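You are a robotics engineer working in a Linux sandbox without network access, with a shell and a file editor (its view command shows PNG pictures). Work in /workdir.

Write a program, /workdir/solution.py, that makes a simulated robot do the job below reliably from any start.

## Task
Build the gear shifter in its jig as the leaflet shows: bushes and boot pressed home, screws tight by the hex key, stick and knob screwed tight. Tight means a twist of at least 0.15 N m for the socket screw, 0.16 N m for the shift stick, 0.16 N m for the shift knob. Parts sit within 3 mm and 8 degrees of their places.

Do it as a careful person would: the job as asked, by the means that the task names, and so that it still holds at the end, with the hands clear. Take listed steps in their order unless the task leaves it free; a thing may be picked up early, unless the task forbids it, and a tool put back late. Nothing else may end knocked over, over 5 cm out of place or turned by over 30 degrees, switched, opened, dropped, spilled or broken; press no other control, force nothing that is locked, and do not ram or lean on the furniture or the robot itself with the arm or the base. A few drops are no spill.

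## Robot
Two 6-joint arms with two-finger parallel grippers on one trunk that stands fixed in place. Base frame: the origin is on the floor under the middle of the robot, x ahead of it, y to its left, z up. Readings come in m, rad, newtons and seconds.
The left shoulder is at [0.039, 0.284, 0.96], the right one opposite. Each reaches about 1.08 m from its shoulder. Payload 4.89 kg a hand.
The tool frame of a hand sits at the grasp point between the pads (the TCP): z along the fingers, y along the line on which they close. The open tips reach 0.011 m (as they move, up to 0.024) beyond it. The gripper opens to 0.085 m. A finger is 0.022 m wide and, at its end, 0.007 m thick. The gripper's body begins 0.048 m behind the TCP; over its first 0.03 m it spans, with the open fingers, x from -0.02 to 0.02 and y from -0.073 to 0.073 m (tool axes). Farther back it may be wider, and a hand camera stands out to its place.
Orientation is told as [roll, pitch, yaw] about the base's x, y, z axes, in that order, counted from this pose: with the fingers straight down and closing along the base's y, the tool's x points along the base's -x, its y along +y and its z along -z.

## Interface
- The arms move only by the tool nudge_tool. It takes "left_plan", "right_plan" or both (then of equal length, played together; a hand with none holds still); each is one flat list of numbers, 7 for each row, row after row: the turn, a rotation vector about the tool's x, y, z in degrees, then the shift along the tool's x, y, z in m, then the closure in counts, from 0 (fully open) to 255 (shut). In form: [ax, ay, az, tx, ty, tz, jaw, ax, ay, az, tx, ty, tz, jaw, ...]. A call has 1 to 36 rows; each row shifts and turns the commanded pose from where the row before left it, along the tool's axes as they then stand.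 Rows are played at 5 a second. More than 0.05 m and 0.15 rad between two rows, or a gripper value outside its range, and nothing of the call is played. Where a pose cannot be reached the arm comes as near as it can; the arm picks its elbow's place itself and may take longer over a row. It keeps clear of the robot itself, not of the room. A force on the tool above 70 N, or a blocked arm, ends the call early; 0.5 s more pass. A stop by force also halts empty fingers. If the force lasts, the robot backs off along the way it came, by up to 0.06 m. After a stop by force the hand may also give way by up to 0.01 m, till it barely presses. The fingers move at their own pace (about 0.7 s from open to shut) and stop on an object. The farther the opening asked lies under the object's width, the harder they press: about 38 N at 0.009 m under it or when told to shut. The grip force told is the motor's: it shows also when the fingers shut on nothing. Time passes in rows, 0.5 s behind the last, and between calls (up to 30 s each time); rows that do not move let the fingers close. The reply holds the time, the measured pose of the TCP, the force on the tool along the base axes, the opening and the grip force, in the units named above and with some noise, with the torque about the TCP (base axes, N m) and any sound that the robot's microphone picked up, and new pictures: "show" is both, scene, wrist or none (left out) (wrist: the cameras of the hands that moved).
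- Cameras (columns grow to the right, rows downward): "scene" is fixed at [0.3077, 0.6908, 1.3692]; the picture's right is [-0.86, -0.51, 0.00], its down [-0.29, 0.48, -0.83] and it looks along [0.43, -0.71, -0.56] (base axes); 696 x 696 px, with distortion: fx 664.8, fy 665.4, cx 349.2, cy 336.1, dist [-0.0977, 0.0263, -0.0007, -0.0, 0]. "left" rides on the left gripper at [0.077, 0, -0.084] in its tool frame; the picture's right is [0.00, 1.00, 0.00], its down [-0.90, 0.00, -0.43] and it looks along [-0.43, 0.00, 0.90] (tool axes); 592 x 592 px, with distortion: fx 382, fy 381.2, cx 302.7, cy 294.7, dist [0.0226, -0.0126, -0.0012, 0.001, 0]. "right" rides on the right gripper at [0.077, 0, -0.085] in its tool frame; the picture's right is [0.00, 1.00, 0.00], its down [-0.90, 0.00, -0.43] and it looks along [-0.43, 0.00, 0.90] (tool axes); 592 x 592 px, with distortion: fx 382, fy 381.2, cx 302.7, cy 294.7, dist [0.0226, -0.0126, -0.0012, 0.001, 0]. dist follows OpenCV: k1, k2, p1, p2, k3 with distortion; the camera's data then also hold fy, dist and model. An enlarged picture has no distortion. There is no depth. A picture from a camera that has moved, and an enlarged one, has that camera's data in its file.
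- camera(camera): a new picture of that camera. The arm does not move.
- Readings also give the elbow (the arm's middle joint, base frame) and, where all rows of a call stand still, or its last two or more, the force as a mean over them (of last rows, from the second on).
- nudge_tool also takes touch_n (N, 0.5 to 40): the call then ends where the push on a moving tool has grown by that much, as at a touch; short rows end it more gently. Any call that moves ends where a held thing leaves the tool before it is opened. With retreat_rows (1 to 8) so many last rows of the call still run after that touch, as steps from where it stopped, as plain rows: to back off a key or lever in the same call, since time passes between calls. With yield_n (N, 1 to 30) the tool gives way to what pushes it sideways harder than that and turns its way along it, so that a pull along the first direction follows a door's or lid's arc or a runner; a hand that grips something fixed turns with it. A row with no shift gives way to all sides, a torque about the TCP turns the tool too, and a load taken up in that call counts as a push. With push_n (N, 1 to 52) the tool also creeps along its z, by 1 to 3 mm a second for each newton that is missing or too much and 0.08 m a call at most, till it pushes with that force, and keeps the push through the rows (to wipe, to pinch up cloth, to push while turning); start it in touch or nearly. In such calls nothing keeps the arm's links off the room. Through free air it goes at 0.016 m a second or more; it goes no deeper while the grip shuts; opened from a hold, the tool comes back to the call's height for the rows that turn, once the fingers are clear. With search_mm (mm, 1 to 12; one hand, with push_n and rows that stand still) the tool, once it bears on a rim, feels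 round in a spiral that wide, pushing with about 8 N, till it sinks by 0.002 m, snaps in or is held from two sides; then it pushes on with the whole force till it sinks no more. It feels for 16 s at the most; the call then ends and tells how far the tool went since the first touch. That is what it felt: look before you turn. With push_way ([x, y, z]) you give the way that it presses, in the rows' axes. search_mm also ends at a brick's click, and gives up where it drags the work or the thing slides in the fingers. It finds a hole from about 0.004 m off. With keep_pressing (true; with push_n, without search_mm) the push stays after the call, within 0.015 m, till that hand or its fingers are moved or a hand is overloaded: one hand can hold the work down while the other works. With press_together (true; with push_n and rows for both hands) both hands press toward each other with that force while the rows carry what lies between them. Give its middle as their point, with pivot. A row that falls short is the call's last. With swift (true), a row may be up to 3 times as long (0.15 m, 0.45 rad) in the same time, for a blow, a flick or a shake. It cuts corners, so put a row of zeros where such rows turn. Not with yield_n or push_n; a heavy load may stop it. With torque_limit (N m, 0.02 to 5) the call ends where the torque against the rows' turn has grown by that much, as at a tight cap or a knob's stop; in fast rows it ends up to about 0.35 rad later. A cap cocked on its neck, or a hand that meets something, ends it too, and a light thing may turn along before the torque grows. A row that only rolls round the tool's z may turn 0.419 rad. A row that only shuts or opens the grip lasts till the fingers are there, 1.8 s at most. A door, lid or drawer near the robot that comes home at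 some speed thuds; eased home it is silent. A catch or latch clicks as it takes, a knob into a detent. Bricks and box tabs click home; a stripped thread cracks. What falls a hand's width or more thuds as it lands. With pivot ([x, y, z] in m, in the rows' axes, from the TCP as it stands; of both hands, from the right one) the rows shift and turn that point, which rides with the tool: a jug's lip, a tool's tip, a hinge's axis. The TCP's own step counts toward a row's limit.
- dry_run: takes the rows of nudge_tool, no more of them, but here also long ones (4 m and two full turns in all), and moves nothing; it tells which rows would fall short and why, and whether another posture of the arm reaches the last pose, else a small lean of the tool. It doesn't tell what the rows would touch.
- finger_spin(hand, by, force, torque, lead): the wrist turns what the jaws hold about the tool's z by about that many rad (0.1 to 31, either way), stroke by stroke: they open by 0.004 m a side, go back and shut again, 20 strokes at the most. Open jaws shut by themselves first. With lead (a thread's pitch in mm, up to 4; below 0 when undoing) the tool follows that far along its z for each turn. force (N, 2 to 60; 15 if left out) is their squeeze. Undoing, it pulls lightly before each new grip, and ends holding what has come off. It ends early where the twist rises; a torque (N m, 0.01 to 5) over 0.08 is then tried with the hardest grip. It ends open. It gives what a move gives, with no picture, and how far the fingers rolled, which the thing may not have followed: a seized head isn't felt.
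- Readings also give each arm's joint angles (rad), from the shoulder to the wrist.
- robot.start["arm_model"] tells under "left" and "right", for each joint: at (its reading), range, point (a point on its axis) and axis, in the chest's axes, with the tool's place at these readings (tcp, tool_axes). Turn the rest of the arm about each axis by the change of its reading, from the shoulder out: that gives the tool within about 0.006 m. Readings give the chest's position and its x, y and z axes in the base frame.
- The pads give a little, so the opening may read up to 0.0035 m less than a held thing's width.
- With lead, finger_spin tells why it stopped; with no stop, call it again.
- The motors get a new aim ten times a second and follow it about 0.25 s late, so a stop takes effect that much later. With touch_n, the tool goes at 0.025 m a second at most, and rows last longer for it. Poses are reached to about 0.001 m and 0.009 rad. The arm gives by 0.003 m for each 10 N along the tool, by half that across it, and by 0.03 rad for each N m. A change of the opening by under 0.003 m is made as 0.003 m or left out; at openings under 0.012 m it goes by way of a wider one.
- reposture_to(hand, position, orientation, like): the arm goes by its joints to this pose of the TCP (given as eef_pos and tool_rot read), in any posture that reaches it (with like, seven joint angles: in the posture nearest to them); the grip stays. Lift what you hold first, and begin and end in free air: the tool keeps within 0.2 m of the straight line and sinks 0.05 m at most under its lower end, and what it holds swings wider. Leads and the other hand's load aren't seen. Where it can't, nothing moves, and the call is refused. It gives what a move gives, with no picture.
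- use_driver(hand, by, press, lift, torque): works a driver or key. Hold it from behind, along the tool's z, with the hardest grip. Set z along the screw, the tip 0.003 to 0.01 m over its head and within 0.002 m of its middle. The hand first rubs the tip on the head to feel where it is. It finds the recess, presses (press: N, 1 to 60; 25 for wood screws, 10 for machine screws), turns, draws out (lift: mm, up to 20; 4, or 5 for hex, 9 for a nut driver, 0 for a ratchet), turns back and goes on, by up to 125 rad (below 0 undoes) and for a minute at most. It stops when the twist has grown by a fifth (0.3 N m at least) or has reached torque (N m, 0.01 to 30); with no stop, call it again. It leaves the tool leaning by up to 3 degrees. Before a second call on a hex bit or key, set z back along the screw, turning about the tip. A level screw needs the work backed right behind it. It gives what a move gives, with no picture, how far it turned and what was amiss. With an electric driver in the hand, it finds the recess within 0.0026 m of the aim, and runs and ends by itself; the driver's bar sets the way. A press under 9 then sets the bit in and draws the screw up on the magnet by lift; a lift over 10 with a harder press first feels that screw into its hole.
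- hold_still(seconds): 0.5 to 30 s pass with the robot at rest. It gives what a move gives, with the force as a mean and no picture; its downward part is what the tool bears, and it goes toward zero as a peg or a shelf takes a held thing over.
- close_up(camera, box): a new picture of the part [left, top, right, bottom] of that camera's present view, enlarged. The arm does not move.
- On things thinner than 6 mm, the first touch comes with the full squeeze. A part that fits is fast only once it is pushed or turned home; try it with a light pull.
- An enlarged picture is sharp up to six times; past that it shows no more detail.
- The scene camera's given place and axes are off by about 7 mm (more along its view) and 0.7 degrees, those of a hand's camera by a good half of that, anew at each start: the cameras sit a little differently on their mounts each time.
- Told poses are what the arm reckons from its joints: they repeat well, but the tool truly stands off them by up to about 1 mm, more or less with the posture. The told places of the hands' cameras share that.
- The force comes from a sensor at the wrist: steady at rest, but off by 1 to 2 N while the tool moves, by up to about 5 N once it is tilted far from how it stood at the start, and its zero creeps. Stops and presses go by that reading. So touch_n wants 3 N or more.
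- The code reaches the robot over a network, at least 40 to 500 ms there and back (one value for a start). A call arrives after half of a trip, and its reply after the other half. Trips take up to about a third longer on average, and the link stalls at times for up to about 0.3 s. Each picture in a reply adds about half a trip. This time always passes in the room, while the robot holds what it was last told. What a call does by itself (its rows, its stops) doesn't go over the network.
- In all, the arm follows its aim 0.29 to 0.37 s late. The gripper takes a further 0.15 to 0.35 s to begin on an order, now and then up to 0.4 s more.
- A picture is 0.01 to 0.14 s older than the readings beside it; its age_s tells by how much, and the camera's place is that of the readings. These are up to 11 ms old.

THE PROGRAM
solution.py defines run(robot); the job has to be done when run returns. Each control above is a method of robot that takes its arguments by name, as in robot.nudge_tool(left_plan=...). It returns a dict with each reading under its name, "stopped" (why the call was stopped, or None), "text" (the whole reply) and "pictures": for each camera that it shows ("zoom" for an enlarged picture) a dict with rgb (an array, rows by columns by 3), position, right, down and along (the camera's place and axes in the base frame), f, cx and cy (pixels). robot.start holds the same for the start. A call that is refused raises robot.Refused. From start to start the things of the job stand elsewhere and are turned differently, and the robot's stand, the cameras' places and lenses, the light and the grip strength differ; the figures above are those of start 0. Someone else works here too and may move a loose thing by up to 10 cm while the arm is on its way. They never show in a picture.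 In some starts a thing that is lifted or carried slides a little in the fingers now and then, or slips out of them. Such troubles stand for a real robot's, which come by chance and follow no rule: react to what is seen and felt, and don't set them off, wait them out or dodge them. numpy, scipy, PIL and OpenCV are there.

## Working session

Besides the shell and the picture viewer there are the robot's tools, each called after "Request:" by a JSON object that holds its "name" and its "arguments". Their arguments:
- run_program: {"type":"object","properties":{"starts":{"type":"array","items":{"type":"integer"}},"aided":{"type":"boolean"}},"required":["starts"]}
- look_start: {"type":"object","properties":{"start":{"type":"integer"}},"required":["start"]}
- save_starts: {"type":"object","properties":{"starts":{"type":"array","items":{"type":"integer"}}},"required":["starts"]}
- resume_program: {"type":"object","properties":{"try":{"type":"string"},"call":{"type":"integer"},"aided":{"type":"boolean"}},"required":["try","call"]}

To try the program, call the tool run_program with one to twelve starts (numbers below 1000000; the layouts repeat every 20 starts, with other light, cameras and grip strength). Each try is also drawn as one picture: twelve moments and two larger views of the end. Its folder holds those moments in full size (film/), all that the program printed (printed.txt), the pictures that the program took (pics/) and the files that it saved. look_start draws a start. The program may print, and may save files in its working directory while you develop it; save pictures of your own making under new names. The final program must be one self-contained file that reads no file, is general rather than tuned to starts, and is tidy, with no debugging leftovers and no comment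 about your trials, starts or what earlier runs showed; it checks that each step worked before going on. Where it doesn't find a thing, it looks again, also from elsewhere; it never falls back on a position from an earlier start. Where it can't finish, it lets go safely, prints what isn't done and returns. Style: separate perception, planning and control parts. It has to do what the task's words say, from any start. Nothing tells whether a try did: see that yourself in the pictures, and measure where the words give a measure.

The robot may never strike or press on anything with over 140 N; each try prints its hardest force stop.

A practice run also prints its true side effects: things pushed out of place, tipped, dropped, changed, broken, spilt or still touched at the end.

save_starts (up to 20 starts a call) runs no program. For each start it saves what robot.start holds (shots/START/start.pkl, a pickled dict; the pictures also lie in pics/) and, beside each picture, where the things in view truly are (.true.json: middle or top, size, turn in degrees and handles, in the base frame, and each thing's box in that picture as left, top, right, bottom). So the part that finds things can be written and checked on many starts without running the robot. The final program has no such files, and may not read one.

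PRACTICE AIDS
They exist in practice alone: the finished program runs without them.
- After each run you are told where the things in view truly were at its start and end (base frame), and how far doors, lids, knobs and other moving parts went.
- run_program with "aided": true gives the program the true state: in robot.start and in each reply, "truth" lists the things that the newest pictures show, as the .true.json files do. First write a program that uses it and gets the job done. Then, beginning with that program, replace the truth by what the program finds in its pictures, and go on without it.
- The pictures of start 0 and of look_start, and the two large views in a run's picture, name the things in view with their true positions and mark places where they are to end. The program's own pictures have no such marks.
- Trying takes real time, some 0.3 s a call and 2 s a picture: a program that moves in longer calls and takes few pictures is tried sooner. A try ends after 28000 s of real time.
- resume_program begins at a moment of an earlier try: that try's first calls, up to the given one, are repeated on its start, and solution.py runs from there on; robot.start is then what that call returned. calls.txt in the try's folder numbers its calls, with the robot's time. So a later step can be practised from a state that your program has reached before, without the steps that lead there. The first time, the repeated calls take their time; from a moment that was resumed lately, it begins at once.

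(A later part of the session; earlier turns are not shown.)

```bash
cd /workdir; sed -n 1,420p src/30_perception.py
```

```text
# ======================================================================================
# Perception
# ======================================================================================


SHAPE_ERROR = 0.12 * MM
WORK_AREA = ((0.55, -0.54), (1.2, 0.6))
RESTING_SLACK = (3, 3, 0.3, 0.05, 0.05, 4)
STOCK_SLACK = (1, 1, 0.3, 0.5, 0.5, 3)
FALLEN_SLACK = (3, 3, 1, 4, 4, 4)
GROUND_LEVELS = np.array([0, -2.5, -5, 2.5, 5]) * MM    # a thing may sink into a hole, or lie on what isn't known
LEVER_PLAY = 0.9 * DEG

# A paint against the bench's grey: log(red / green), log(blue / green), log(green); then how far each may be off.
PAINTS = {
    "white": ((0, 0, 0.42), (0.15, 0.15, 0.2)), "black": ((0, 0, -1.5), (0.25, 0.25, 0.45)),
    "metal": ((0, 0, 0), (0.15, 0.15, 0.7)), "red": ((1.1, -0.08, -1), (0.35, 0.3, 0.6)),
    "blue": ((-0.65, 0.75, -0.5), (0.35, 0.2, 0.5)), "steel blue": ((-0.5, 0.33, -0.55), (0.22, 0.16, 0.5)),
    "yellow": ((0.07, -1.6, 0.3), (0.15, 0.5, 0.4)), "brass": ((0.14, -0.8, -0.05), (0.13, 0.25, 0.5)),
    "wood": ((0.43, -0.68, -0.25), (0.14, 0.25, 0.5)), "orange": ((0.72, -1.3, -0.1), (0.2, 0.5, 0.5)),
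}


class Optics:
    """What is learnt of a hand's camera: how it sits on its mount, and how it shows the bench and the jig."""

    def __init__(self):
        self.correction, self.grey, self.near_edge, self.jig_pose = np.eye(4), None, WORK_AREA[0][0], None


class View:
    """A picture of a hand's camera without its distortion, and the camera's pose."""

    def __init__(self, picture, optics, opening=FULL_OPENING):
        left, _, right = np.linalg.svd(np.column_stack([picture[key] for key in ("right", "down", "along")]))
        self.told = make_pose(picture["position"], left @ right)
        self.optics, self.fingers = optics, gripper_solids(round(opening / MM))
        self.f, self.centre = float(picture["f"]), np.array([picture["cx"], picture["cy"]], float)
        self.rgb = np.ascontiguousarray(picture["rgb"], np.uint8)
        if picture.get("dist") is not None:
            lens = np.array([[self.f, 0, self.centre[0]], [0, self.f, self.centre[1]], [0, 0, 1]])
            real = lens.copy()
            real[1, 1] = picture.get("fy", self.f)
            maps = cv2.initUndistortRectifyMap(real, np.array(picture["dist"], float), None, lens,
                                               self.rgb.shape[1::-1], cv2.CV_32FC1)
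            self.rgb = cv2.remap(self.rgb, *maps, cv2.INTER_CUBIC, borderMode=cv2.BORDER_REPLICATE)
        self.size = np.array(self.rgb.shape[1::-1])
        self.fields, self.focus = {}, np.ones((1, 1), np.float32)

    @property
    def camera(self):
        return self.told @ self.optics.correction

    @property
    def tool(self):
        return self.told @ inverse(CAMERA_MOUNT)

    def project(self, points, camera=None):
        local = apply(inverse(self.camera if camera is None else camera), points)
        return self.centre + self.f * local[..., :2] / np.maximum(local[..., 2:], 1e-3)

    def rays(self, pixels):
        flat = (np.asarray(pixels, float) - self.centre) / self.f
        return np.concatenate([flat, np.ones_like(flat[..., :1])], -1) @ self.camera[:3, :3].T

    def on_plane(self, pixels, z):
        rays, eye = self.rays(pixels), self.camera[:3, 3]
        return eye + rays * (z - eye[2]) / np.minimum(rays[..., 2:], -1e-3)

    def pixel_size(self, point):
        return apply(inverse(self.camera), point)[..., 2] / self.f

    def shows(self, pixels, border=3):
        return ((pixels >= border) & (pixels < self.size - border)).all(-1)

    def tones(self):
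        """The picture with its dark parts opened up, scaled so that its grain is about 1."""
        tones = cv2.GaussianBlur(np.sqrt(self.rgb.astype(np.float32) + 8), (0, 0), 0.8)
        grain = np.median(np.linalg.norm(tones[::3, 1::3] - tones[::3, :-1:3], axis=2))
        return tones / np.float32(np.clip(grain, 0.03, 0.2))

    def edge_field(self, shrink):
        """Where there are edges and which way they run, as complex numbers of doubled angle."""
        if shrink not in self.fields:
            tones = cv2.resize(self.tones, None, fx=1 / shrink, fy=1 / shrink, interpolation=cv2.INTER_AREA)
            slope = (cv2.Sobel(tones, -1, 1, 0) + 1j * cv2.Sobel(tones, -1, 0, 1)) / 8
            field = (slope * slope).sum(2)
            field *= cv2.resize(self.focus, field.shape[::-1]) / (np.abs(field) + 9 * shrink)
            self.fields[shrink] = (cv2.GaussianBlur(field.real, (0, 0), 0.7)
                                   + 1j * cv2.GaussianBlur(field.imag, (0, 0), 0.7)).astype(np.complex64)
        return self.fields[shrink]

    def cover(self, pose, solids, mask=None):
        """A mask of the pixels that these solids cover."""
        mask = np.zeros(self.rgb.shape[:2], np.uint8) if mask is None else mask
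        for solid in solids:
            pixels = np.clip(self.project(apply(pose, solid.corners)), -4000, 4000)
            cv2.fillConvexPoly(mask, cv2.convexHull(pixels.round().astype(np.int32)), 1)
        return mask

    def spots(self):
        """Where on the bench each pixel lies."""
        return self.on_plane(np.stack(np.meshgrid(*map(np.arange, self.size)), -1), BENCH_HEIGHT)[..., :2].astype(np.float32)

    @property
    def on_bench(self):
        """A mask of the pixels that show the work area and not the fingers."""
        inside = ((self.spots > (self.optics.near_edge, WORK_AREA[0][1])) & (self.spots < WORK_AREA[1])).all(2)
        return inside & (widened(self.cover(self.tool, self.fingers), 9) == 0)

    def hues(self):
        """The picture in the terms of PAINTS. The bench is the commonest grey in a camera's first such picture."""
        tones = np.log(cv2.GaussianBlur(self.rgb.astype(np.float32), (0, 0), 0.7) + 4)
        hues = np.dstack([tones[..., 0] - tones[..., 1], tones[..., 2] - tones[..., 1], tones[..., 1]])
        greys = hues[self.on_bench & (np.abs(hues[..., :2]) < (0.3, 0.45)).all(2) & (self.rgb[..., 1] > 70)]
        if self.optics.grey is None:
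            self.optics.grey = np.median(greys if len(greys) else hues.reshape(-1, 3), axis=0)
        wide = self.f < 0.75 * self.size[0] and len(greys) > 0.4 * self.size.prod()
        return hues - (np.median(greys, axis=0) if wide else self.optics.grey)

    def painted(self, paint):
        """For each pixel, how much it looks like this paint, from 0 to 1."""
        if paint not in self.fields:
            hue, leeway = np.float32(PAINTS[paint])
            self.fields[paint] = np.exp(-0.25 * (np.square(np.square((self.hues - hue) / leeway))).sum(2))
        return self.fields[paint]

    def focused(self, paint, free):
        """This view with its edges weakened, but for those beside free pixels of this paint."""
        beside = widened(np.minimum(2 * self.painted(paint), 1) * free, int(2 + self.f / 400))
        view = copy.copy(self)
        view.fields, view.focus = {}, np.float32(0.3 + 0.7 * beside)
        return view


def widened(mask, pixels):
    return cv2.dilate(mask, cv2.getStructuringElement(cv2.MORPH_ELLIPSE, (2 * pixels + 1,) * 2))


def screened(points, eye, pose, solids, growth):
    """For each point, whether one of the solids at this pose lies between it and the eye."""
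    points, eye = apply(inverse(pose), points), apply(inverse(pose), eye)
    return np.any([solid.hides(points, eye, growth) for solid in solids], axis=0)


def visible_edges(view, things, others=()):
    """The points and directions of the edges of these things that the view should show."""
    eye, points, tangents, probes = view.camera[:3, 3], [], [], []
    for thing in things:
        rows = thing.shape.outline(apply(inverse(thing.pose), eye))
        points.append(apply(thing.pose, rows[:, :3]))
        tangents.append(rows[:, 3:6] @ thing.pose[:3, :3].T)
        probes.append(points[-1] + rows[:, 6:] * thing.pose[:3, 2])
    points, tangents, probes = np.vstack(points), np.vstack(tangents), np.vstack(probes)
    seen = np.flatnonzero(view.shows(view.project(points)))
    for thing in [*things, *(other for other in others if other not in things)]:
        seen = seen[~screened(probes[seen], eye, thing.pose, thing.shape.solids, -0.3 * MM)]
    seen = seen[~screened(probes[seen], eye, view.tool, view.fingers, 1 * MM)]
    return points[seen], tangents[seen]


def edge_normals(view, points, tangents):
    pixels = view.project(points)
    return pixels, unit(view.project(points + 0.1 * MM * tangents) - pixels)[:, ::-1] * (-1, 1)


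def outline_scores(view, thing, reach, others, grain):
    """Slides a thing's outline over the picture. Returns a square map of the scores, and its cells' size in pixels."""
    points, tangents = visible_edges(view, thing.family(), others)
    if len(points) < 20:
        return np.zeros((1, 1)), 1
    every = len(points) // 300 + 1
    pixels, normals = edge_normals(view, points[::every], tangents[::every])
    size = view.pixel_size(thing.middle)
    shrink = int(np.clip(max(grain, reach / 30) / size, 1, 8))
    field, span = view.edge_field(shrink), int(np.clip(reach / size / shrink, 1, 60))
    field = np.pad(field, span + 1)
    total = np.zeros((2 * span + 1, 2 * span + 1), np.complex64)
    weights = ((normals[:, 0] - 1j * normals[:, 1]) ** 2).astype(np.complex64)
    for (u, v), weight in zip(((pixels + 0.5) / shrink + 0.5).round().astype(int), weights):
        total += weight * field[v:v + 2 * span + 1, u:u + 2 * span + 1]
    return total.real / (len(pixels) + 15), shrink


def match_outline(view, thing, reach, others=(), grain=0.0):
    """The best score of a thing's outline near its place in the picture, and the shift to there in pixels."""
    scores, cell = outline_scores(view, thing, reach, others, grain)
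    v, u = np.unravel_index(scores.argmax(), scores.shape)
    return scores[v, u], (np.array([u, v]) - len(scores) // 2) * cell


def search(view, thing, poses, reach, others=(), grain=0.0, level=True):
    """Tries a thing near each of the poses and leaves it at the best. Returns the score.

    With level it slides on its own height, else across the line of sight.
    """
    best_score, best_pose = -1.0, thing.pose
    for pose in poses:
        thing.pose = pose
        score, shift = match_outline(view, thing, reach, others, grain)
        if score > best_score:
            middle = thing.middle
            if level:
                way = view.on_plane(view.project(middle) + shift, middle[2]) - middle
            else:
                way = view.camera[:3, :2] @ shift * view.pixel_size(middle)
            best_score, best_pose = score, shifted(pose, way)
    thing.pose = best_pose
    return best_score


def edges_beside(view, pixels, normals, spread):
    """The picture's edges across each model point: their offsets in pixels, and their strengths from 0 to 1."""
    steps = np.linspace(-3.5 * spread, 3.5 * spread, int(14 * max(spread, 2)) + 1)

    def tones(offset):
        where = (pixels[:, None] + normals[:, None] * (steps[:, None] + offset)).astype(np.float32)
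        return cv2.remap(view.tones, where[..., 0], where[..., 1], cv2.INTER_CUBIC, borderMode=cv2.BORDER_REPLICATE)

    slope = np.linalg.norm(tones(0.5) - tones(-0.5), axis=2)
    before, here, after = slope[:, :-2], slope[:, 1:-1], slope[:, 2:]
    strengths = np.where((here >= before) & (here > after), np.tanh(here / 5) ** 2, 0)
    offsets = steps[1:-1] + (steps[1] - steps[0]) * (after - before) / np.maximum(4 * here - 2 * (after + before), 1e-6)
    best = np.argsort(-strengths, axis=1)[:, :8]
    return np.take_along_axis(offsets, best, 1), np.take_along_axis(strengths, best, 1)


def refine(views, thing, slack, others=(), axes=np.eye(3), spreads=(4, 2.5, 1.5, 1), expected=None, pivot=None):
    """Draws a thing onto the edges in the views. Returns the share of its edges that were found.

    slack tells how far it may be from the expected pose: three shifts in mm and three turns in
    degrees, along the given axes and about its middle or a pivot in its own axes. spreads tell
    how far, in pixels, each round looks for edges.
    """
    origin = thing.pose if expected is None else expected
    pivot = thing.shape.middle if pivot is None else pivot
    now, pivot = apply(thing.pose, pivot), apply(origin, pivot)
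    scale = np.repeat([MM, DEG], 3) * slack

    def placed(x):
        return shifted(turned_about(origin, pivot, axes @ (x * scale)[3:]), axes @ (x * scale)[:3])

    x = np.append(axes.T @ (now - pivot), axes.T @ turn_vector(thing.pose[:3, :3] @ origin[:3, :3].T)) / scale
    support = 0.0
    for spread in spreads:
        findings, nudges = [], [placed(x + 0.01 * step) @ inverse(thing.pose) for step in np.eye(6)]
        for view in views:
            points, tangents = visible_edges(view, thing.family(), others)
            if len(points) >= 8:
                pixels, normals = edge_normals(view, points, tangents)
                slopes = [((view.project(apply(nudge, points)) - pixels) * normals).sum(1) / 0.01 for nudge in nudges]
                doubt = np.maximum(SHAPE_ERROR / view.pixel_size(points), 0.7) ** 2 * max(1.0, len(points) / 80)
                findings.append((*edges_beside(view, pixels, normals, spread), np.transpose(slopes), doubt))
        if not findings:
            return 0.0
        offsets, strengths, slopes, doubt = map(np.concatenate, zip(*findings))
        change = np.zeros(6)
        for _ in range(12):
            pulls = strengths * np.exp(-0.5 * ((offsets - (slopes @ change)[:, None]) / spread) ** 2)
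            shares = pulls / (pulls.sum(1, keepdims=True) + 0.25) / doubt[:, None]
            change = np.linalg.solve(slopes.T @ (slopes * shares.sum(1, keepdims=True)) + np.eye(6),
                                     slopes.T @ (shares * offsets).sum(1) - x)
        x += change
        thing.pose, support = placed(x), pulls.max(1).sum() / (len(pulls) + 10)
    return support


def spun(thing, pose, angles, axis=UP):
    """The pose turned about the thing's middle by each of the angles."""
    return [turned_about(pose, apply(pose, thing.shape.middle), axis * angle) for angle in angles]


def home_in(view, thing, reach, yaw_reach, others=()):
    """Searches a thing that rests somewhere near its pose, from coarse to fine. Returns the score."""
    pixel = view.pixel_size(thing.middle)
    radius = np.linalg.norm(apply(thing.pose, thing.shape.corners)[:, :2] - thing.middle[:2], axis=1).max()
    finest = max(pixel, 0.3 * MM)
    grain = max(finest, min(max(reach / 20, radius * yaw_reach / 30), 5 * pixel))
    turns = thing.shape.period or 20 * DEG < tilt_of(thing.pose) < 160 * DEG
    while True:
        step = 2 * grain / radius
        count = int(np.ceil(yaw_reach / step)) if turns else 0
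        score = search(view, thing, spun(thing, thing.pose, np.arange(-count, count + 1) * step), reach, others, grain)
        if grain <= finest:
            return score
        grain, reach, yaw_reach = max(grain / 2.5, finest), 3 * grain, min(step * 0.75, yaw_reach)


def locate(views, thing, poses, reach, grain, ground):
    """Tries a thing near each of the poses, at rest on the ground, in all the views at once.

    Leaves it at the best, and returns the score.
    """
    steps = np.linspace(-reach, reach, 2 * min(12, int(np.ceil(reach / grain))) + 1)
    flat = np.stack(np.meshgrid(steps, steps, 0.0), -1).reshape(-1, 3)
    best_score, best_pose = -1.0, thing.pose
    for pose in poses:
        body = apply(pose, thing.shape.body)
        drops = ground.gaps(body + flat[:, None], -2 * MM).min(1) - GROUND_LEVELS[:, None]
        ways = (flat - np.minimum(drops, body[:, 2].min() - BENCH_HEIGHT)[..., None] * UP).reshape(-1, 3)
        thing.pose, totals = pose, np.repeat(-0.01 * np.abs(GROUND_LEVELS) / MM, len(flat))
        for view in views:
            scores, cell = outline_scores(view, thing, 1.3 * reach + 3 * MM, (), grain)
            cells = (view.project(thing.middle + ways) - view.project(thing.middle)) / cell + len(scores) // 2 + 1
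            u, v = np.clip(cells.round().astype(int), 0, len(scores) + 1).T
            totals = totals + np.pad(scores, 1)[v, u] / len(views)
        if totals.max() > best_score:
            best_score, best_pose = totals.max(), shifted(pose, ways[totals.argmax()])
    thing.pose = best_pose
    return best_score


def fit_fallen(views, thing, reach, ground, thorough):
    """Searches a thing that may rest at any slant, with its paint near where that is now. Returns the likeliest poses."""
    shape, (blot, _) = thing.shape, thing.shape.blot
    place, radius = apply(thing.pose, blot), np.linalg.norm(shape.corners - blot, axis=1).max()
    grain = np.clip(radius / 16, 1.2 * MM if thorough else 2 * MM, 3.5 * MM)
    step, leans = 2 * grain / radius, (0, -15, 15, -30, 30, -45, 45)[:1 if not thorough else 7 if radius < 40 * MM else 5]
    finds = []
    for tilt in sorted({tilt + lean for tilt in (0, *shape.tilts) for lean in leans if 0 <= tilt + lean <= 180}):
        spread = 1.0 if shape.period and shape.spread > 20 * MM else max(np.sin(tilt * DEG), 1e-3)
        turns = [upright((0, 0, 0), yaw)[:3, :3] @ turn([tilt * DEG, 0, 0]) for yaw in np.arange(0, 2 * np.pi, step / spread)]
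        poses = [make_pose(place - axes @ blot, axes) for axes in turns]
        finds.append((locate(views, thing, poses, reach, grain, ground), thing.pose))
    polished = []
    for _, thing.pose in sorted(finds, key=lambda find: -find[0])[:3 if thorough else 2]:
        for fineness, spans in ((1, (2 * step, 16 * DEG, 36 * DEG)), (0.55, (1.5 * step,) * 3))[:1 + thorough]:
            for number, span in enumerate(spans):
                across = unit(np.cross(UP, thing.pose[:3, 2 if abs(thing.pose[2, 2]) < 0.7 else 0]))
                axis = (UP, across, np.cross(UP, across))[number]
                count = int(np.ceil(span / (fineness * step))) if shape.period or abs(axis @ thing.pose[:3, 2]) < 0.95 else 0
                poses = spun(thing, thing.pose, np.arange(-count, count + 1) * fineness * step, axis)
                score = locate(views, thing, poses, 4 * fineness * grain, fineness * grain, ground)
        polished.append((score, thing.pose))
    return [pose for _, pose in sorted(polished, key=lambda find: -find[0])]


def ground_under(things, centre, half):
    """The relief of what a thing may come to rest on."""
    return Relief([thing for thing in things if thing.kind != "leaflet"], centre, half)


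def fit_resting(views, thing, others):
    """Finds where and how a thing rests, from near views and its rough place. Returns how sure that is, from 0 to 1."""
    known, paint, fits = [other for other in others if other is not thing], thing.shape.paint, []
    focused = [view.focused(paint, foreign(view, known, paint)) for view in views]
    ground = ground_under(known, thing.middle, 0.25)
    for thing.pose in fit_fallen(focused, thing, 16 * MM, ground, thorough=True):
        slack, pixel = FALLEN_SLACK, views[0].pixel_size(thing.middle)
        if tilt_of(thing.pose) < 6 * DEG and abs(thing.pose[2, 3] - BENCH_HEIGHT) < 4 * MM:
            thing.pose, slack = upright((*thing.middle[:2], BENCH_HEIGHT), yaw_of(thing.pose)), RESTING_SLACK
        refine(views, thing, slack, others, spreads=np.geomspace(max(0.8 * MM / pixel, 1.5), 1.5, 3))
        if thing.kind == "lever":
            fit_tang(views, thing, others)
        support = refine(views, thing, (0.3,) * 6, others, spreads=(1.5, 1))
        sunk = -ground.gaps(apply(thing.pose, thing.shape.body), -2 * MM).min()
        if 0 < sunk < 3.5 * MM:    # its shadow makes it seem lower than it is
            thing.pose = shifted(thing.pose, sunk * UP)
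        fits.append((support * np.mean([paint_share(view, thing) for view in views]) * (not overlaps(thing, known)), thing.pose))
    sureness, thing.pose = max(fits, key=lambda fit: fit[0])
    if thing.kind == "knob":
        fit_knob_axis(views, thing)
    if thing.kind == "pin" and thing.fallen and thing.pose[0, 2] > 0:    # its ends are alike; the near one is the handier top
        thing.pose = turned_about(thing.pose, thing.middle, np.pi * thing.pose[:3, 0])
    return sureness


def calibrated(views, jig, others):
    """The correction of a camera's pose under which all its views of the jig agree. Leaves the jig there."""
    level = upright((*jig.pose[:2, 3], BENCH_HEIGHT + JIG_HEIGHT), yaw_of(jig.pose))
    seen = []
    for view in views:
        jig.pose = level
        home_in(view, jig, 20 * MM, 4 * DEG, others)
        support = refine([view], jig, (5, 5, 5, 1, 1, 1), others, spreads=(10, 6, 4, 2.5, 1.5, 1))
        if support > 0.3:
            seen.append((view, inverse(view.camera) @ jig.pose))
    if len(seen) < 3:
        raise Trouble("the jig can't be made out")
    marks = box_corners((-40, 40), (-30, 30), (-20, 0)) * MM

    def poses(x):
        return make_pose(x[:3] * MM, turn(x[3:6] * DEG)), level @ make_pose(x[6:9] * MM, turn(x[9:] * DEG))

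    def misses(x):
        correction, pose = poses(x)
        gaps = [apply(view.told @ correction @ local, marks) - apply(pose, marks) for view, local in seen]
        return np.append(np.ravel(gaps) / (0.5 * MM), x / (3, 3, 5, 0.6, 0.6, 0.6, 50, 50, 0.8, 0.1, 0.1, 10))

    correction, jig.pose = poses(least_squares(misses, np.zeros(12), loss="soft_l1").x)
    return correction


def fit_in_hand(view, thing, tool, others):
    """Finds how a thing sits in the fingers, where it may have slid or swung. Returns the share of its edges found."""
    expected, axes = thing.pose, tool[:3, :3]
    slack, spreads = (0.4, 0.25, 0.4, 0.5, 1.0, 0.5), (3, 2, 1.5, 1)
    support = refine([view], thing, slack, others, axes, spreads)
    if support < 0.65:
        as_gripped = thing.pose
        step = 1.5 * MM / max(np.linalg.norm(apply(expected, thing.shape.corners) - tool[:3, 3], axis=1).max(), 0.03)
        poses = [shifted(turned_about(expected, tool[:3, 3], axes[:, 1] * swing), -slide * UP)
                 for swing in np.arange(-6, 7) * step * (thing.kind != "knob") for slide in np.arange(0, 12, 1.5) * MM]
        search(view, thing, poses, 0.8 * MM, others, 0.3 * MM, level=False)
        moved = refine([view], thing, slack, others, axes, spreads)
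        if moved > support + 0.08:
            return moved
        thing.pose = as_gripped
    return support


def fit_key_tip(view, key, others):
    """Finds where the tip of the held key is; it swings about its handle. Returns the share of its edges found.

    The camera can't tell a swing from a slide along the shaft, so the latter has to be felt.
    """
    expected, eye, handle, fits = key.pose, view.camera[:3, 3], KEY_HANDLE_HEIGHT * UP, []
```

```bash
cd /workdir; sed -n 420,640p src/30_perception.py
```

```text
    expected, eye, handle, fits = key.pose, view.camera[:3, 3], KEY_HANDLE_HEIGHT * UP, []
    pivot, shaft = apply(expected, handle), -expected[:3, 2]
    for reach in (1 * MM, 4 * MM, 10 * MM):
        search(view, key, [expected], reach, others, level=False)
        sight = unit(key.pose[:3, 3] - eye)
        tip = eye + sight * ((expected[:3, 3] - eye) @ shaft) / (sight @ shaft)
        key.pose = turned_about(expected, pivot, np.cross(shaft, unit(tip - pivot)))
        support = refine([view], key, (0.1, 0.2, 0.03, 0.6, 0.6, 0.5), others, expected[:3, :3], (6, 4, 2.5, 1.5, 1), pivot=handle)
        fits.append((support, key.pose))
    support, key.pose = max(fits, key=lambda fit: fit[0])
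    return support


def fit_tang(views, lever, others):
    """Turns the lever about its own axis until its tang agrees with the views."""
    tang = Thing("tang", lever.pose)

    def score(pose):
        lever.pose = tang.pose = pose
        return sum(match_outline(view, tang, 0.5 * MM, [lever, *others])[0] for view in views)

    lever.pose = max([lever.pose @ upright((0, 0, 0), angle) for angle in np.arange(0, 180, 4) * DEG], key=score)
    refine(views, lever, (0.3, 0.3, 0.3, 0.5, 0.5, 3), others, lever.pose[:3, :3], (2, 1.5, 1))


def fit_knob_axis(views, knob):
    """Turns the knob about its middle: the fine lines of its pattern are at its top, the blot of its hole at its foot."""
    (radius, centre, _), = knob.shape.pebbles
    middle, votes = apply(knob.pose, centre), -MM * UP
    for view in views:
        pixel, grey = view.pixel_size(middle), view.rgb[..., 1].astype(np.float32)
        rows, columns = np.nonzero(view.cover(knob.pose, knob.shape.solids))
        rays, eye = unit(view.rays(np.column_stack([columns, rows]))), (view.camera[:3, 3] - middle) / radius
        facing = np.sqrt(np.maximum((rays @ eye) ** 2 + 1 - eye @ eye, 0))
        normals = eye - rays * (rays @ eye + facing)[:, None]
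        fine, coarse = (cv2.morphologyEx(grey, cv2.MORPH_CLOSE, np.ones((int(size / pixel) | 1,) * 2)) for size in (3 * MM, 14 * MM))
        marks = 3.0 * ((grey < 0.7 * fine) & (fine > 0.85 * coarse)) - (fine < 0.65 * coarse)
        votes = votes + (marks[rows, columns] * (facing > 0.3) / np.maximum(facing, 0.3)) @ normals * (pixel / radius) ** 2
    axes = Rotation.align_vectors([unit(votes)], [UP])[0].as_matrix()
    knob.pose = make_pose(middle - axes @ centre, axes)


def fit_height(view, thing, lowest, highest, others):
    """How far above its supposed pose the view shows a thing, and how well it matches there."""
    seat, heights, scores = thing.pose, np.arange(round(lowest / MM), highest / MM) * MM, []
    leeway = 0.8 * MM + LEVER_PLAY * max(thing.middle[2] - BENCH_HEIGHT - 2 * JIG_HEIGHT, 0)
    for height in heights:
        thing.pose = shifted(seat, height * UP)
        scores.append(match_outline(view, thing, leeway, others)[0] + 0.06 * (height == 0))
    thing.pose = seat
    return heights[np.argmax(scores)], max(scores)


def overlaps(thing, others):
    """Whether a thing would fill room that another one takes."""
    middles = apply(thing.pose, [solid.middle for solid in thing.shape.solids])
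    return any(other.shape.holds(apply(inverse(other.pose), middles), -1 * MM) for other in others)


def new_thing(kind, pose):
    return stocked_holder(pose) if kind == "holder" else Thing(kind, pose)


def unexplained(view, known):
    """A mask of the pixels of the work area that show none of the known things."""
    covered = np.zeros(view.rgb.shape[:2], np.uint8)
    for thing in known:
        view.cover(thing.pose, thing.shape.solids, covered)
    return view.on_bench & (widened(covered, 5) == 0)


def foreign(view, known, paint):
    """A mask of the pixels of the work area in which no known thing accounts for this paint."""
    free = unexplained(view, [thing for thing in known if thing.shape.paint == paint or thing.kind == "leaflet"])
    if paint == "metal" and known:
        points, tangents = visible_edges(view, known)
        steps = np.diff(points, axis=0)
        joined = (np.linalg.norm(steps, axis=1) < 15 * MM) & (np.abs((unit(steps) * tangents[1:]).sum(1)) > 0.9)
        lines = np.stack([view.project(points[:-1] - steps / 2), view.project(points[1:] + steps / 2)], 1)[joined]
        free &= cv2.polylines(np.zeros(free.shape, np.uint8), lines.round().astype(np.int32), False, 1, 7) == 0
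    return free


def changed(view, before):
    """A mask of the pixels in and round whatever differs from an earlier view from nearly the same place."""
    pixels = before.project(np.dstack([view.spots, np.full(view.spots.shape[:2], BENCH_HEIGHT)])).astype(np.float32)
    now, then = (cv2.GaussianBlur(np.sqrt(shown.rgb.astype(np.float32) + 8), (0, 0), 1.0) for shown in (view, before))
    then = cv2.remap(then, pixels[..., 0], pixels[..., 1], cv2.INTER_LINEAR, borderMode=cv2.BORDER_REPLICATE)
    then *= np.median((now / then)[::4, ::4], axis=(0, 1))
    excess = np.maximum(now - widened(then, 1), -now - widened(-then, 1)).max(2)
    return widened((cv2.medianBlur(excess, 3) > 0.5).astype(np.uint8), 5) > 0


def seeds(view, shape, free):
    """Free pixels where the shape's paint gathers in a blob of about its size, with their strengths."""
    signal = view.painted(shape.paint) * free
    if shape.paint == "metal":
        signal *= np.abs(view.edge_field(1))
    width = shape.blot[1] / view.pixel_size(view.on_plane(view.centre, BENCH_HEIGHT))
    shrink = max(1, int(width / 12))
    sigma = max(width / shrink / 3, 3)
    signal = cv2.resize(signal, None, fx=1 / shrink, fy=1 / shrink, interpolation=cv2.INTER_AREA)
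    signal = cv2.GaussianBlur(signal, (0, 0), sigma, borderType=cv2.BORDER_CONSTANT)
    uu, uv, vv = (cv2.Sobel(signal, -1, *order) / 4 for order in ((2, 0), (1, 1), (0, 2)))
    bulge = sigma ** 2 * (-(uu + vv) / 2 - np.hypot((uu - vv) / 2, uv))
    rows, columns = np.nonzero((bulge > 0.01) & (bulge == widened(bulge, int(2 * sigma))))
    return [(bulge[v, u], (np.array([u, v]) + 0.5) * shrink) for v, u in zip(rows, columns)]


def paint_share(view, thing, free=True):
    """Whether the free pixels that a thing covers have its paint, from 0 to 1."""
    shown = (view.cover(thing.pose, thing.shape.solids) > 0) & free
    return min(1.0, view.painted(thing.shape.paint)[shown].mean() / 0.3) if shown.any() else 0.0


def likeness(views, masks, thing, known):
    """How well the views that have a thing in a free place agree with it, in outline and in paint."""
    scores, weights = [0.0], [0.25]
    for view, free in zip(views, masks):
        covered = view.cover(thing.pose, thing.shape.solids) > 0
        if (covered & free).any() and view.shows(view.project(thing.middle), 10):
            scores.append(paint_share(view, thing, free) * match_outline(view, thing, 12 * MM, known)[0])
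            weights.append(free[covered].mean() ** 2)
    return np.average(scores, weights=weights)


def blots(views, masks, shape, ground):
    """The places where a shape's paint gathers, the likeliest first, with the views that show them."""
    spots = [(strength, view, pixel) for view, free in zip(views, masks) for strength, pixel in seeds(view, shape, free)]
    tried = np.zeros((0, 3))
    for _, view, pixel in sorted(spots, key=lambda spot: -spot[0]):
        place = ground.met_by(view, pixel, 10 * MM)
        if np.count_nonzero(np.linalg.norm(tried - place, axis=1) < 0.4 * np.ptp(shape.corners, axis=0).max() + 10 * MM) < 2:
            tried = np.vstack([tried, place])
            yield view, pixel


def likeliest(things, views, masks, known):
    """The first few of these things as (score, thing), the best first."""
    found = []
    for thing in itertools.islice(things, 10):
        if not overlaps(thing, known):
            found.append((likeness(views, masks, thing, known), thing))
            if found[-1][0] > 0.62:
                break
    return sorted(found, key=lambda find: -find[0])


def detect(views, kind, known):
    """The likeliest places of a thing of this kind that stands upright on the bench, as (score, thing)."""
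    shape, masks = SHAPES[kind], [unexplained(view, known) for view in views]
    middle = apply(shape.rests[0], shape.middle)

    def fitted(view, pixel):
        thing = new_thing(kind, shifted(shape.rests[0], view.on_plane(pixel, BENCH_HEIGHT + middle[2]) - middle))
        home_in(view, thing, 0.4 * np.ptp(shape.corners, axis=0).max() + 8 * MM, shape.period / 2, known)
        return thing

    return likeliest(itertools.starmap(fitted, blots(views, masks, shape, ground_under([], (0.85, 0), 0.1))), views, masks, known)


def detect_fallen(views, masks, kind, known):
    """The likeliest places of a thing of this kind that rests in any way on anything, where the masks leave room."""
    shape, ground = SHAPES[kind], ground_under(known, (0.85, 0), 0.6)
    focused = [view.focused(shape.paint, free) for view, free in zip(views, masks)]
    height = np.ptp(shape.corners, axis=0).min() / 2

    def fitted(view, pixel):
        place = ground.met_by(view, pixel, height)
        thing = Thing(kind, make_pose(place - shape.blot[0]))
        beside = [other for other in focused if other.shows(other.project(place), 10)] or [view]
        thing.pose = fit_fallen(beside, thing, 0.4 * shape.blot[1] + 12 * MM, ground, thorough=False)[0]
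        return thing

    return likeliest(itertools.starmap(fitted, blots(focused, masks, shape, ground)), views, masks, known)


def detect_near_edge(views):
    """The x at which the bench's grey begins."""
    bounds = np.arange(WORK_AREA[0][0], 0.7, 4 * MM)
    greys = [view.on_bench & (np.abs(view.hues) < (0.12, 0.15, 0.45)).all(2) for view in views]
    grey, seen = (sum(np.histogram(view.spots[mask, 0], bounds)[0] for view, mask in zip(views, masks))
                  for masks in (greys, [view.on_bench for view in views]))
    return bounds[(grey > 0.5 * seen + 20).argmax()]


def detect_leaflet(views):
    """The leaflet, from the near border of the largest stretch of white paper; None if there is none."""
    borders = []
    for view in views:
        paper = ((view.hues[..., 2] > 0.14) & (np.abs(view.hues[..., :2]) < 0.2).all(2) & view.on_bench).astype(np.uint8)
        paper = cv2.morphologyEx(paper, cv2.MORPH_CLOSE, np.ones((5, 5), np.uint8))
        sharp, on_bench = np.abs(view.edge_field(2)) > 0.4, view.on_bench
        for contour in cv2.findContours(paper, cv2.RETR_EXTERNAL, cv2.CHAIN_APPROX_NONE)[0]:
            pixels = contour[:, 0]
            spots = view.on_plane(pixels, BENCH_HEIGHT)
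            if cv2.contourArea(contour) > 2500 and spots[:, 0].max() > WORK_AREA[1][0] - 0.02:
                nearer = view.project(spots - (8 * MM, 0, 0)).round().astype(int).clip(0, view.size - 1)
                faces_us = on_bench[nearer[:, 1], nearer[:, 0]] & (paper[nearer[:, 1], nearer[:, 0]] == 0)
                halves = np.minimum(pixels // 2, view.size // 2 - 1)
                borders.append(spots[faces_us & sharp[halves[:, 1], halves[:, 0]]])
    if not borders:
        return None
    spots, best = np.vstack(borders), (0, None, None)
    for yaw in np.arange(-40, 40, 0.5) * DEG:
        local = apply(inverse(upright((0, 0, 0), yaw)), spots)
        counts, bounds = np.histogram(local[:, 0], np.arange(0.3, 1.4, 4 * MM))
        counts = np.convolve(counts, (1, 1, 1), "same")
        if counts.max() > best[0]:
            best = counts.max(), yaw, local[np.abs(local[:, 0] - bounds[counts.argmax()] - 2 * MM) < 7 * MM]
    if best[0] < 100:
        return None
    _, yaw, foot = best
    middle = np.median(foot[:, 0]), np.percentile(foot[:, 1], (0.5, 99.5)).mean(), BENCH_HEIGHT
    return Thing("leaflet", upright(apply(upright((0, 0, 0), yaw), middle), yaw))
```

```bash
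cd /workdir; sed -n 1,270p src/40_planning.py
```

```text
# ======================================================================================
# Planning
# ======================================================================================

SHOULDERS = {"left": np.array([0.06, 0.42, 0.96]), "right": np.array([0.06, -0.42, 0.96])}
LONGEST_STRETCH = 0.803
WRIST_TURN_LIMIT = 2.92
WRIST_RADIUS = 0.065
MARGINS = np.array([1.0, 2.5, 4.5, 7.0, 10.0]) * MM
TIGHTNESS_COSTS = np.array([np.inf, 4.0, 1.6, 0.6, 0.2, 0.0])
LOOK_RISE = 60 * MM
RELAY_RISE = 15 * MM
KEY_HOVER = 26 * MM
KEY_STROKES = (180, 120, 60)
KEY_SKEWS = (0, -12, 12, -23, 23)
HAND_STROKES = (180, 150, 120, 90, 60)
TOP_HEAVY = ("pin", "screw", "lever", "key")
SQUAT = ("cup", "cap", "boot")
RIGHTING_TILT = 35    # in degrees; from here a squat thing falls back on its foot


class Posture(NamedTuple):
    """How an arm stands for tool poses."""
    stretch: np.ndarray      # from the shoulder to the forearm's end
    wrist_turn: np.ndarray   # the last joint's angle
    heading: np.ndarray      # the direction of the arm, seen from above
    wrist: np.ndarray        # points on the axis of the joint at the forearm's end


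def posture(side, poses):
    along = poses[..., :3, 2]
    wrist = poses[..., :3, 3] - 0.242 * along - SHOULDERS[side]
    swing = np.arcsin(np.minimum(0.134 / np.hypot(wrist[..., 0], wrist[..., 1]), 1))
    heading = np.arctan2(wrist[..., 1], wrist[..., 0]) + (swing if side == "left" else -swing)
    across = np.stack([-np.sin(heading), np.cos(heading), 0 * heading], -1)
    outward = unit(np.cross(along, across))
    span = wrist - 0.1 * outward
    sideways = (span * across).sum(-1, keepdims=True) * across
    joint = np.stack([SHOULDERS[side] + span - share * sideways for share in (-0.2, 0.2, 0.6, 1.1)], -2)
    wrist_turn = np.arctan2((outward * poses[..., :3, 1]).sum(-1), -(outward * poses[..., :3, 0]).sum(-1))
    return Posture(np.linalg.norm(span - sideways, axis=-1), wrist_turn, heading, joint)


def posture_cost(side, poses, rise=0.0):
    """How awkward tool poses are, also when raised by so much; infinite where the arm can't take them."""
    raised = poses.copy()
    raised[..., 2, 3] += rise
    stretch, wrist_turn, _, _ = posture(side, poses)
    stretch = np.maximum(stretch, posture(side, raised).stretch)
    lean = np.arccos(np.clip(-poses[..., 2, 2], -1, 1))
    cost = (np.maximum(stretch - 0.76, 0) / 0.04) ** 2 + 0.12 * wrist_turn ** 2 + (lean / (35 * DEG)) ** 2
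    possible = (stretch < LONGEST_STRETCH) & (np.abs(wrist_turn) < WRIST_TURN_LIMIT) & (lean < 68 * DEG)
    return np.where(possible, cost, np.inf)


class Relief:
    """The heights of the things on the bench round a place, as a grid."""

    def __init__(self, things, centre, half=0.3, cell=1.25 * MM):
        self.things = things
        self.corner, self.cell = np.asarray(centre)[:2] - half, cell
        self.heights = np.full((int(2 * half / cell),) * 2, BENCH_HEIGHT, np.float32)
        self.grown = {}
        for thing in things:
            for solid in thing.shape.solids:
                self.add(thing.pose, solid)

    def add(self, pose, solid):
        cells = (apply(pose, solid.corners)[:, :2] - self.corner) / self.cell
        low = np.clip(np.floor(cells.min(0)), 0, len(self.heights)).astype(int)
        high = np.clip(np.ceil(cells.max(0)) + 1, 0, len(self.heights)).astype(int)
        x, y = np.meshgrid(*(self.corner[i] + self.cell * np.arange(low[i], high[i]) for i in (0, 1)), indexing="ij")
        top, bottom = np.full(x.shape, np.inf), np.full(x.shape, -np.inf)
        for plane in solid.planes @ inverse(pose) if x.size else ():
            level = -(plane[0] * x + plane[1] * y + plane[3]) / (plane[2] if abs(plane[2]) > 1e-6 else 1e-6)
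            if plane[2] > -1e-6:
                top = np.minimum(top, level)
            else:
                bottom = np.maximum(bottom, level)
        window = self.heights[low[0]:high[0], low[1]:high[1]]
        window[:] = np.maximum(window, np.where(top >= bottom, top, 0))

    def gaps(self, points, margin):
        """How far points are above whatever lies within the margin of them; a margin below 0 shrinks the things."""
        if margin not in self.grown:
            sign = np.float32(np.sign(margin))
            self.grown[margin] = sign * widened(sign * self.heights, max(1, round(abs(margin) / self.cell)))
        cells = np.clip(((points[..., :2] - self.corner) / self.cell + 0.5).astype(int), 0, len(self.heights) - 1)
        return points[..., 2] - self.grown[margin][cells[..., 0], cells[..., 1]]

    def met_by(self, view, pixel, height):
        """Where the ray through a pixel first comes down to this height over the relief."""
        points = np.array([view.on_plane(pixel, BENCH_HEIGHT + height + z) for z in np.arange(0.1, -MM, -2 * MM)])
        return points[(self.gaps(points, self.cell) < height + 1.5 * MM).argmax()]

    def whole(self):
        """A coarse relief of the whole bench."""
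        return Relief(self.things, (0.8, 0), 0.75, 8 * MM)

    def clears(self, poses, skin, margin):
        """For each of these poses, whether the skin's points keep the margin."""
        return (self.gaps(skin @ poses[:, :3, :3].transpose(0, 2, 1) + poses[:, None, :3, 3], margin) > margin).all(1)

    def clears_wrist(self, side, poses):
        return (self.whole.gaps(posture(side, poses).wrist, 0.8 * WRIST_RADIUS) > WRIST_RADIUS).all(1)

    def tightness(self, side, poses, skin):
        """A cost for how little room the hand has in each of these poses; infinite where it would touch."""
        points = skin @ poses[:, :3, :3].transpose(0, 2, 1) + poses[:, None, :3, 3]
        near_tips, kept = skin[:, 2] > -20 * MM, np.zeros(len(poses), int)
        for level, margin in enumerate(MARGINS):
            free = kept == level
            kept[free] += (self.gaps(points[free], margin) > np.where(near_tips, 0.6 * MM, margin)).all(1)
        return np.where(self.clears_wrist(side, poses), TIGHTNESS_COSTS[kept], np.inf)

    def costs(self, side, poses, skin, rise=0.0):
        """How awkward and how tight tool poses are."""
        costs = posture_cost(side, poses, rise)
        possible = np.isfinite(costs)
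        costs[possible] += self.tightness(side, poses[possible], skin)
        return costs


class Grip(NamedTuple):
    """Where a thing is held, in mm along its axis."""
    width: float
    band: tuple          # the stretch of its side that the pads may hold
    lowest: tuple        # choices for how far down the fingertips come, the best first
    round: bool = True   # else the fingers have to close along the thing's y axis
    give: float = 4.5    # how far under the width the opening may read
    by_ends: bool = False    # the fingers close along the axis, which serves to take a lying thing out of a corner

    def skin(self, gap):
        """The room that the gripper needs from open to shut."""
        shut = gripper_skin(round(self.width) - 2)
        return np.vstack([gripper_skin(min(round(self.width + 2 * gap), 85)), shut[shut[:, 2] > 0]])


KEY_GRIP = Grip(18, (125, 139), (109,), False)
GRIPS = {
    "pin": [Grip(8, (2, 44), (31.5, 27, 20, 8, -6))], "bush": [Grip(26, (11, 20), (12.5, 9))],
    "cup": [Grip(36, (0, 15), (6.2,))], "lever": [Grip(14, (44, 88), (58, 70, 46))],
    "cap": [Grip(36, (0, 14), (2, 4.5, 7))], "ring": [Grip(34, (0, 5.5), (-2, 1))],
    "collar": [Grip(56, (0, 30), (12, 17, 22), False)],
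    "plate": [Grip(56, (0, 7.5), (1.2,), False), Grip(30, (8, 13), (8.8,))],
    "screw": [Grip(13, (45, 52.5), (42, 44.5)), Grip(7.8, (2, 44), (16, 6, -4))],
    "boot": [Grip(42, (0, 9), (1.5,), give=10.7)],
    "stick": [Grip(18, (29, 72), (40, 52))], "knob": [Grip(48, (16, 28), (8,))],
    "key": [KEY_GRIP, Grip(6.3, (40, 115), (55, 70))],
}
for stubby in ("pin", "bush", "cup", "cap", "screw"):
    GRIPS[stubby].append(Grip(SHAPES[stubby].height / MM, (0, SHAPES[stubby].height / MM), (), by_ends=True))
TWIRL_GRIPS = {"screw": Grip(13, (45, 52.5), (46, 47.5, 49)), "stick": GRIPS["stick"][0], "knob": GRIPS["knob"][0]}


@functools.lru_cache(maxsize=None)
def grasps(shape, grip, any_way=False):
    """Ways to hold a thing, as (cost, the tool's pose in the thing's axes). The fingers close along its y axis or by its ends."""
    found, tip = [], fingertip(grip.width * MM) / MM
    if grip.by_ends:
        return [(abs(x) / 8 + 3 / beyond, make_pose(np.array([x, tip - beyond, grip.width / 2]) * MM, turn([90 * DEG, 0, 0])))
                for x in (-9, -5, 0, 5, 9) for beyond in (2.5, 6) if any_way]
    palm = grip.skin(2)[grip.skin(2)[:, 2] < (tip - 42) * MM]
    pad = np.array([(x, 0, tip - back) for x in np.arange(-11, 11.5) for back in np.arange(38)])
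    for pitch in range(-180, 180, 6) if any_way else range(-60, 61, 6):
        axes = tool_pose((0, 0, 0), (0, pitch * DEG, 0))[:3, :3]
        spots = pad @ axes.T
        levels = [lowest - spots[:, 2].min() for lowest in grip.lowest]
        if abs(pitch) > 90:
            levels = [shape.height / MM - short - spots[:, 2].max() for short in (2, 5)] + levels * (abs(pitch) <= 132)
        for rank, z in enumerate(levels):
            held = spots[(spots[:, 2] + z > grip.band[0]) & (spots[:, 2] + z < grip.band[1])]
            if len(held) < 15:
                continue
            tipward = np.sign(axes[0, 2])
            offsets = {held[:, 0].mean()}
            if any_way and abs(pitch) > 20:
                offsets |= {tipward * ((spots[:, 0] * tipward).max() - beyond) for beyond in (2.5, 5, 9)}
            for x in offsets:
                touching = np.count_nonzero(np.abs(held[:, 0] - x) < 3) / 6
                grasp = make_pose(np.array([-x, 0, z]) * MM, axes)
                if touching > 2 and not shape.holds(apply(grasp, palm), 2 * MM):
                    found.append((0.25 * rank + 4 / touching, grasp))
    return found


def likenesses(grip, pose):
    """The poses in which a thing offers this grip as it does in this pose, turned about its own axis."""
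    angles = np.arange(0, 2 * np.pi, 10 * DEG) + np.arctan2(pose[2, 1], pose[2, 0]) * (tilt_of(pose) > 10 * DEG)
    return np.array([pose @ upright((0, 0, 0), angle) for angle in (angles if grip.round else (0, np.pi))])


class Transfer(NamedTuple):
    """A way to move a thing: the hand, the grip, the tool's pose at the pick, and the fingers' gap in mm."""
    cost: float
    side: str
    grip: Grip
    pick: np.ndarray
    gap: float


def lift_for(thing):
    """How far a thing has to rise straight up to come free."""
    return 20 * MM if thing.carrier is None else 36 * MM


def plan_transfer(thing, goals, rise, others, sides=tuple(SHOULDERS)):
    """The best way to bring a thing to one of the goal poses in one grasp, or None.

    rise is how far above the goal it has to come in.
    """
    at_start, at_goal, best = Relief(others, thing.middle), Relief(others, goals[0][:3, 3]), None
    for (rank, grip), side, gap in itertools.product(enumerate(GRIPS[thing.kind]), sides, (6, 3.5)):
        starts, skin = likenesses(grip, thing.pose), grip.skin(gap)
        keyed = grip.round and thing.shape.period and len(goals) < len(starts)
        for cost, grasp in grasps(thing.shape, grip, thing.fallen):
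            cost += 2 * rank + 0.8 * (gap < 6)
            picks = starts @ grasp
            places = goals[None] @ (inverse(thing.pose) @ picks)[:, None] if keyed else (goals @ grasp)[None]
            pick_costs = posture_cost(side, picks, lift_for(thing)) + np.where(np.abs(picks[:, 2, 1]) < 0.25, 0, np.inf)
            place_costs = posture_cost(side, places, rise)
            if cost + (pick_costs + place_costs.min(1)).min() >= (best.cost if best else np.inf):
                continue
            for costs, poses, relief in ((pick_costs, picks, at_start), (place_costs, places, at_goal)):
                possible = np.isfinite(costs)
                costs[possible] += relief.tightness(side, poses[possible], skin)
            totals = cost + pick_costs + place_costs.min(1)
            if totals.min() < (best.cost if best else np.inf):
                best = Transfer(totals.min(), side, grip, picks[totals.argmin()], gap)
    return best


def turned_goals(goal, step):
    """The goal turned about its own axis, in steps of this angle."""
    return np.array([goal @ upright((0, 0, 0), angle) for angle in np.arange(0, 2 * np.pi - DEG, step)])


def free_spots(others):
    """The roomiest place on the bench before each arm."""
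    relief = Relief(others, (0.8, 0), 0.6, 5 * MM)
    room = cv2.distanceTransform((relief.heights <= BENCH_HEIGHT + MM).astype(np.uint8), cv2.DIST_L2, 3) * relief.cell
    x, y = (relief.corner[:, None, None] + relief.cell * np.indices(room.shape))
    worth = np.minimum(room, 0.12) - 0.15 * np.hypot(x - 0.76, np.abs(y) - 0.25) - ((x < 0.72) | (np.abs(y) > 0.46))
    cells = [np.where(y * side > 0, worth, -np.inf).argmax() for side in (-1, 1)]
    return [np.array([x.flat[cell], y.flat[cell], BENCH_HEIGHT]) for cell in cells]


def bench_poses(thing, spot, tilt):
    """Poses in which a thing can be set down at a spot at this tilt in degrees; if it lies, its top is towards the robot."""
    if not tilt:
        return turned_goals(upright(spot), 10 * DEG)
    rolls = turned_goals(thing.shape.resting(turn([tilt * DEG, 0, 0])), np.pi if thing.kind == "key" else 15 * DEG)
    return np.vstack([upright(spot, yaw * DEG) @ rolls for yaw in ((0, 90, 180) if tilt == RIGHTING_TILT else (-120, -90, -60))])


def plan_relay(thing, others):
    """Poses on a free spot in which a thing can be set down, to be taken from there in a better way; or None."""
    tilts = [0]
    if thing.fallen:
        tilts = [0] * (thing.kind not in TOP_HEAVY) + [RIGHTING_TILT] * (thing.kind in SQUAT) + [thing.shape.lying_tilt]
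    spots = free_spots(others)
    if 180 in thing.shape.tilts and all(np.linalg.norm(spot - thing.middle) > 0.05 for spot in spots):
        tilts.append(180)
    for tilt in (tilt for tilt in tilts if tilt is not None):
        choices = [bench_poses(thing, spot, tilt) for spot in spots]
        plans = [(plan_transfer(thing, goals, RELAY_RISE, others), goals) for goals in choices]
        if any(plan for plan, _ in plans):
            return min(plans, key=lambda entry: entry[0].cost if entry[0] else np.inf)[1]
    return None
```

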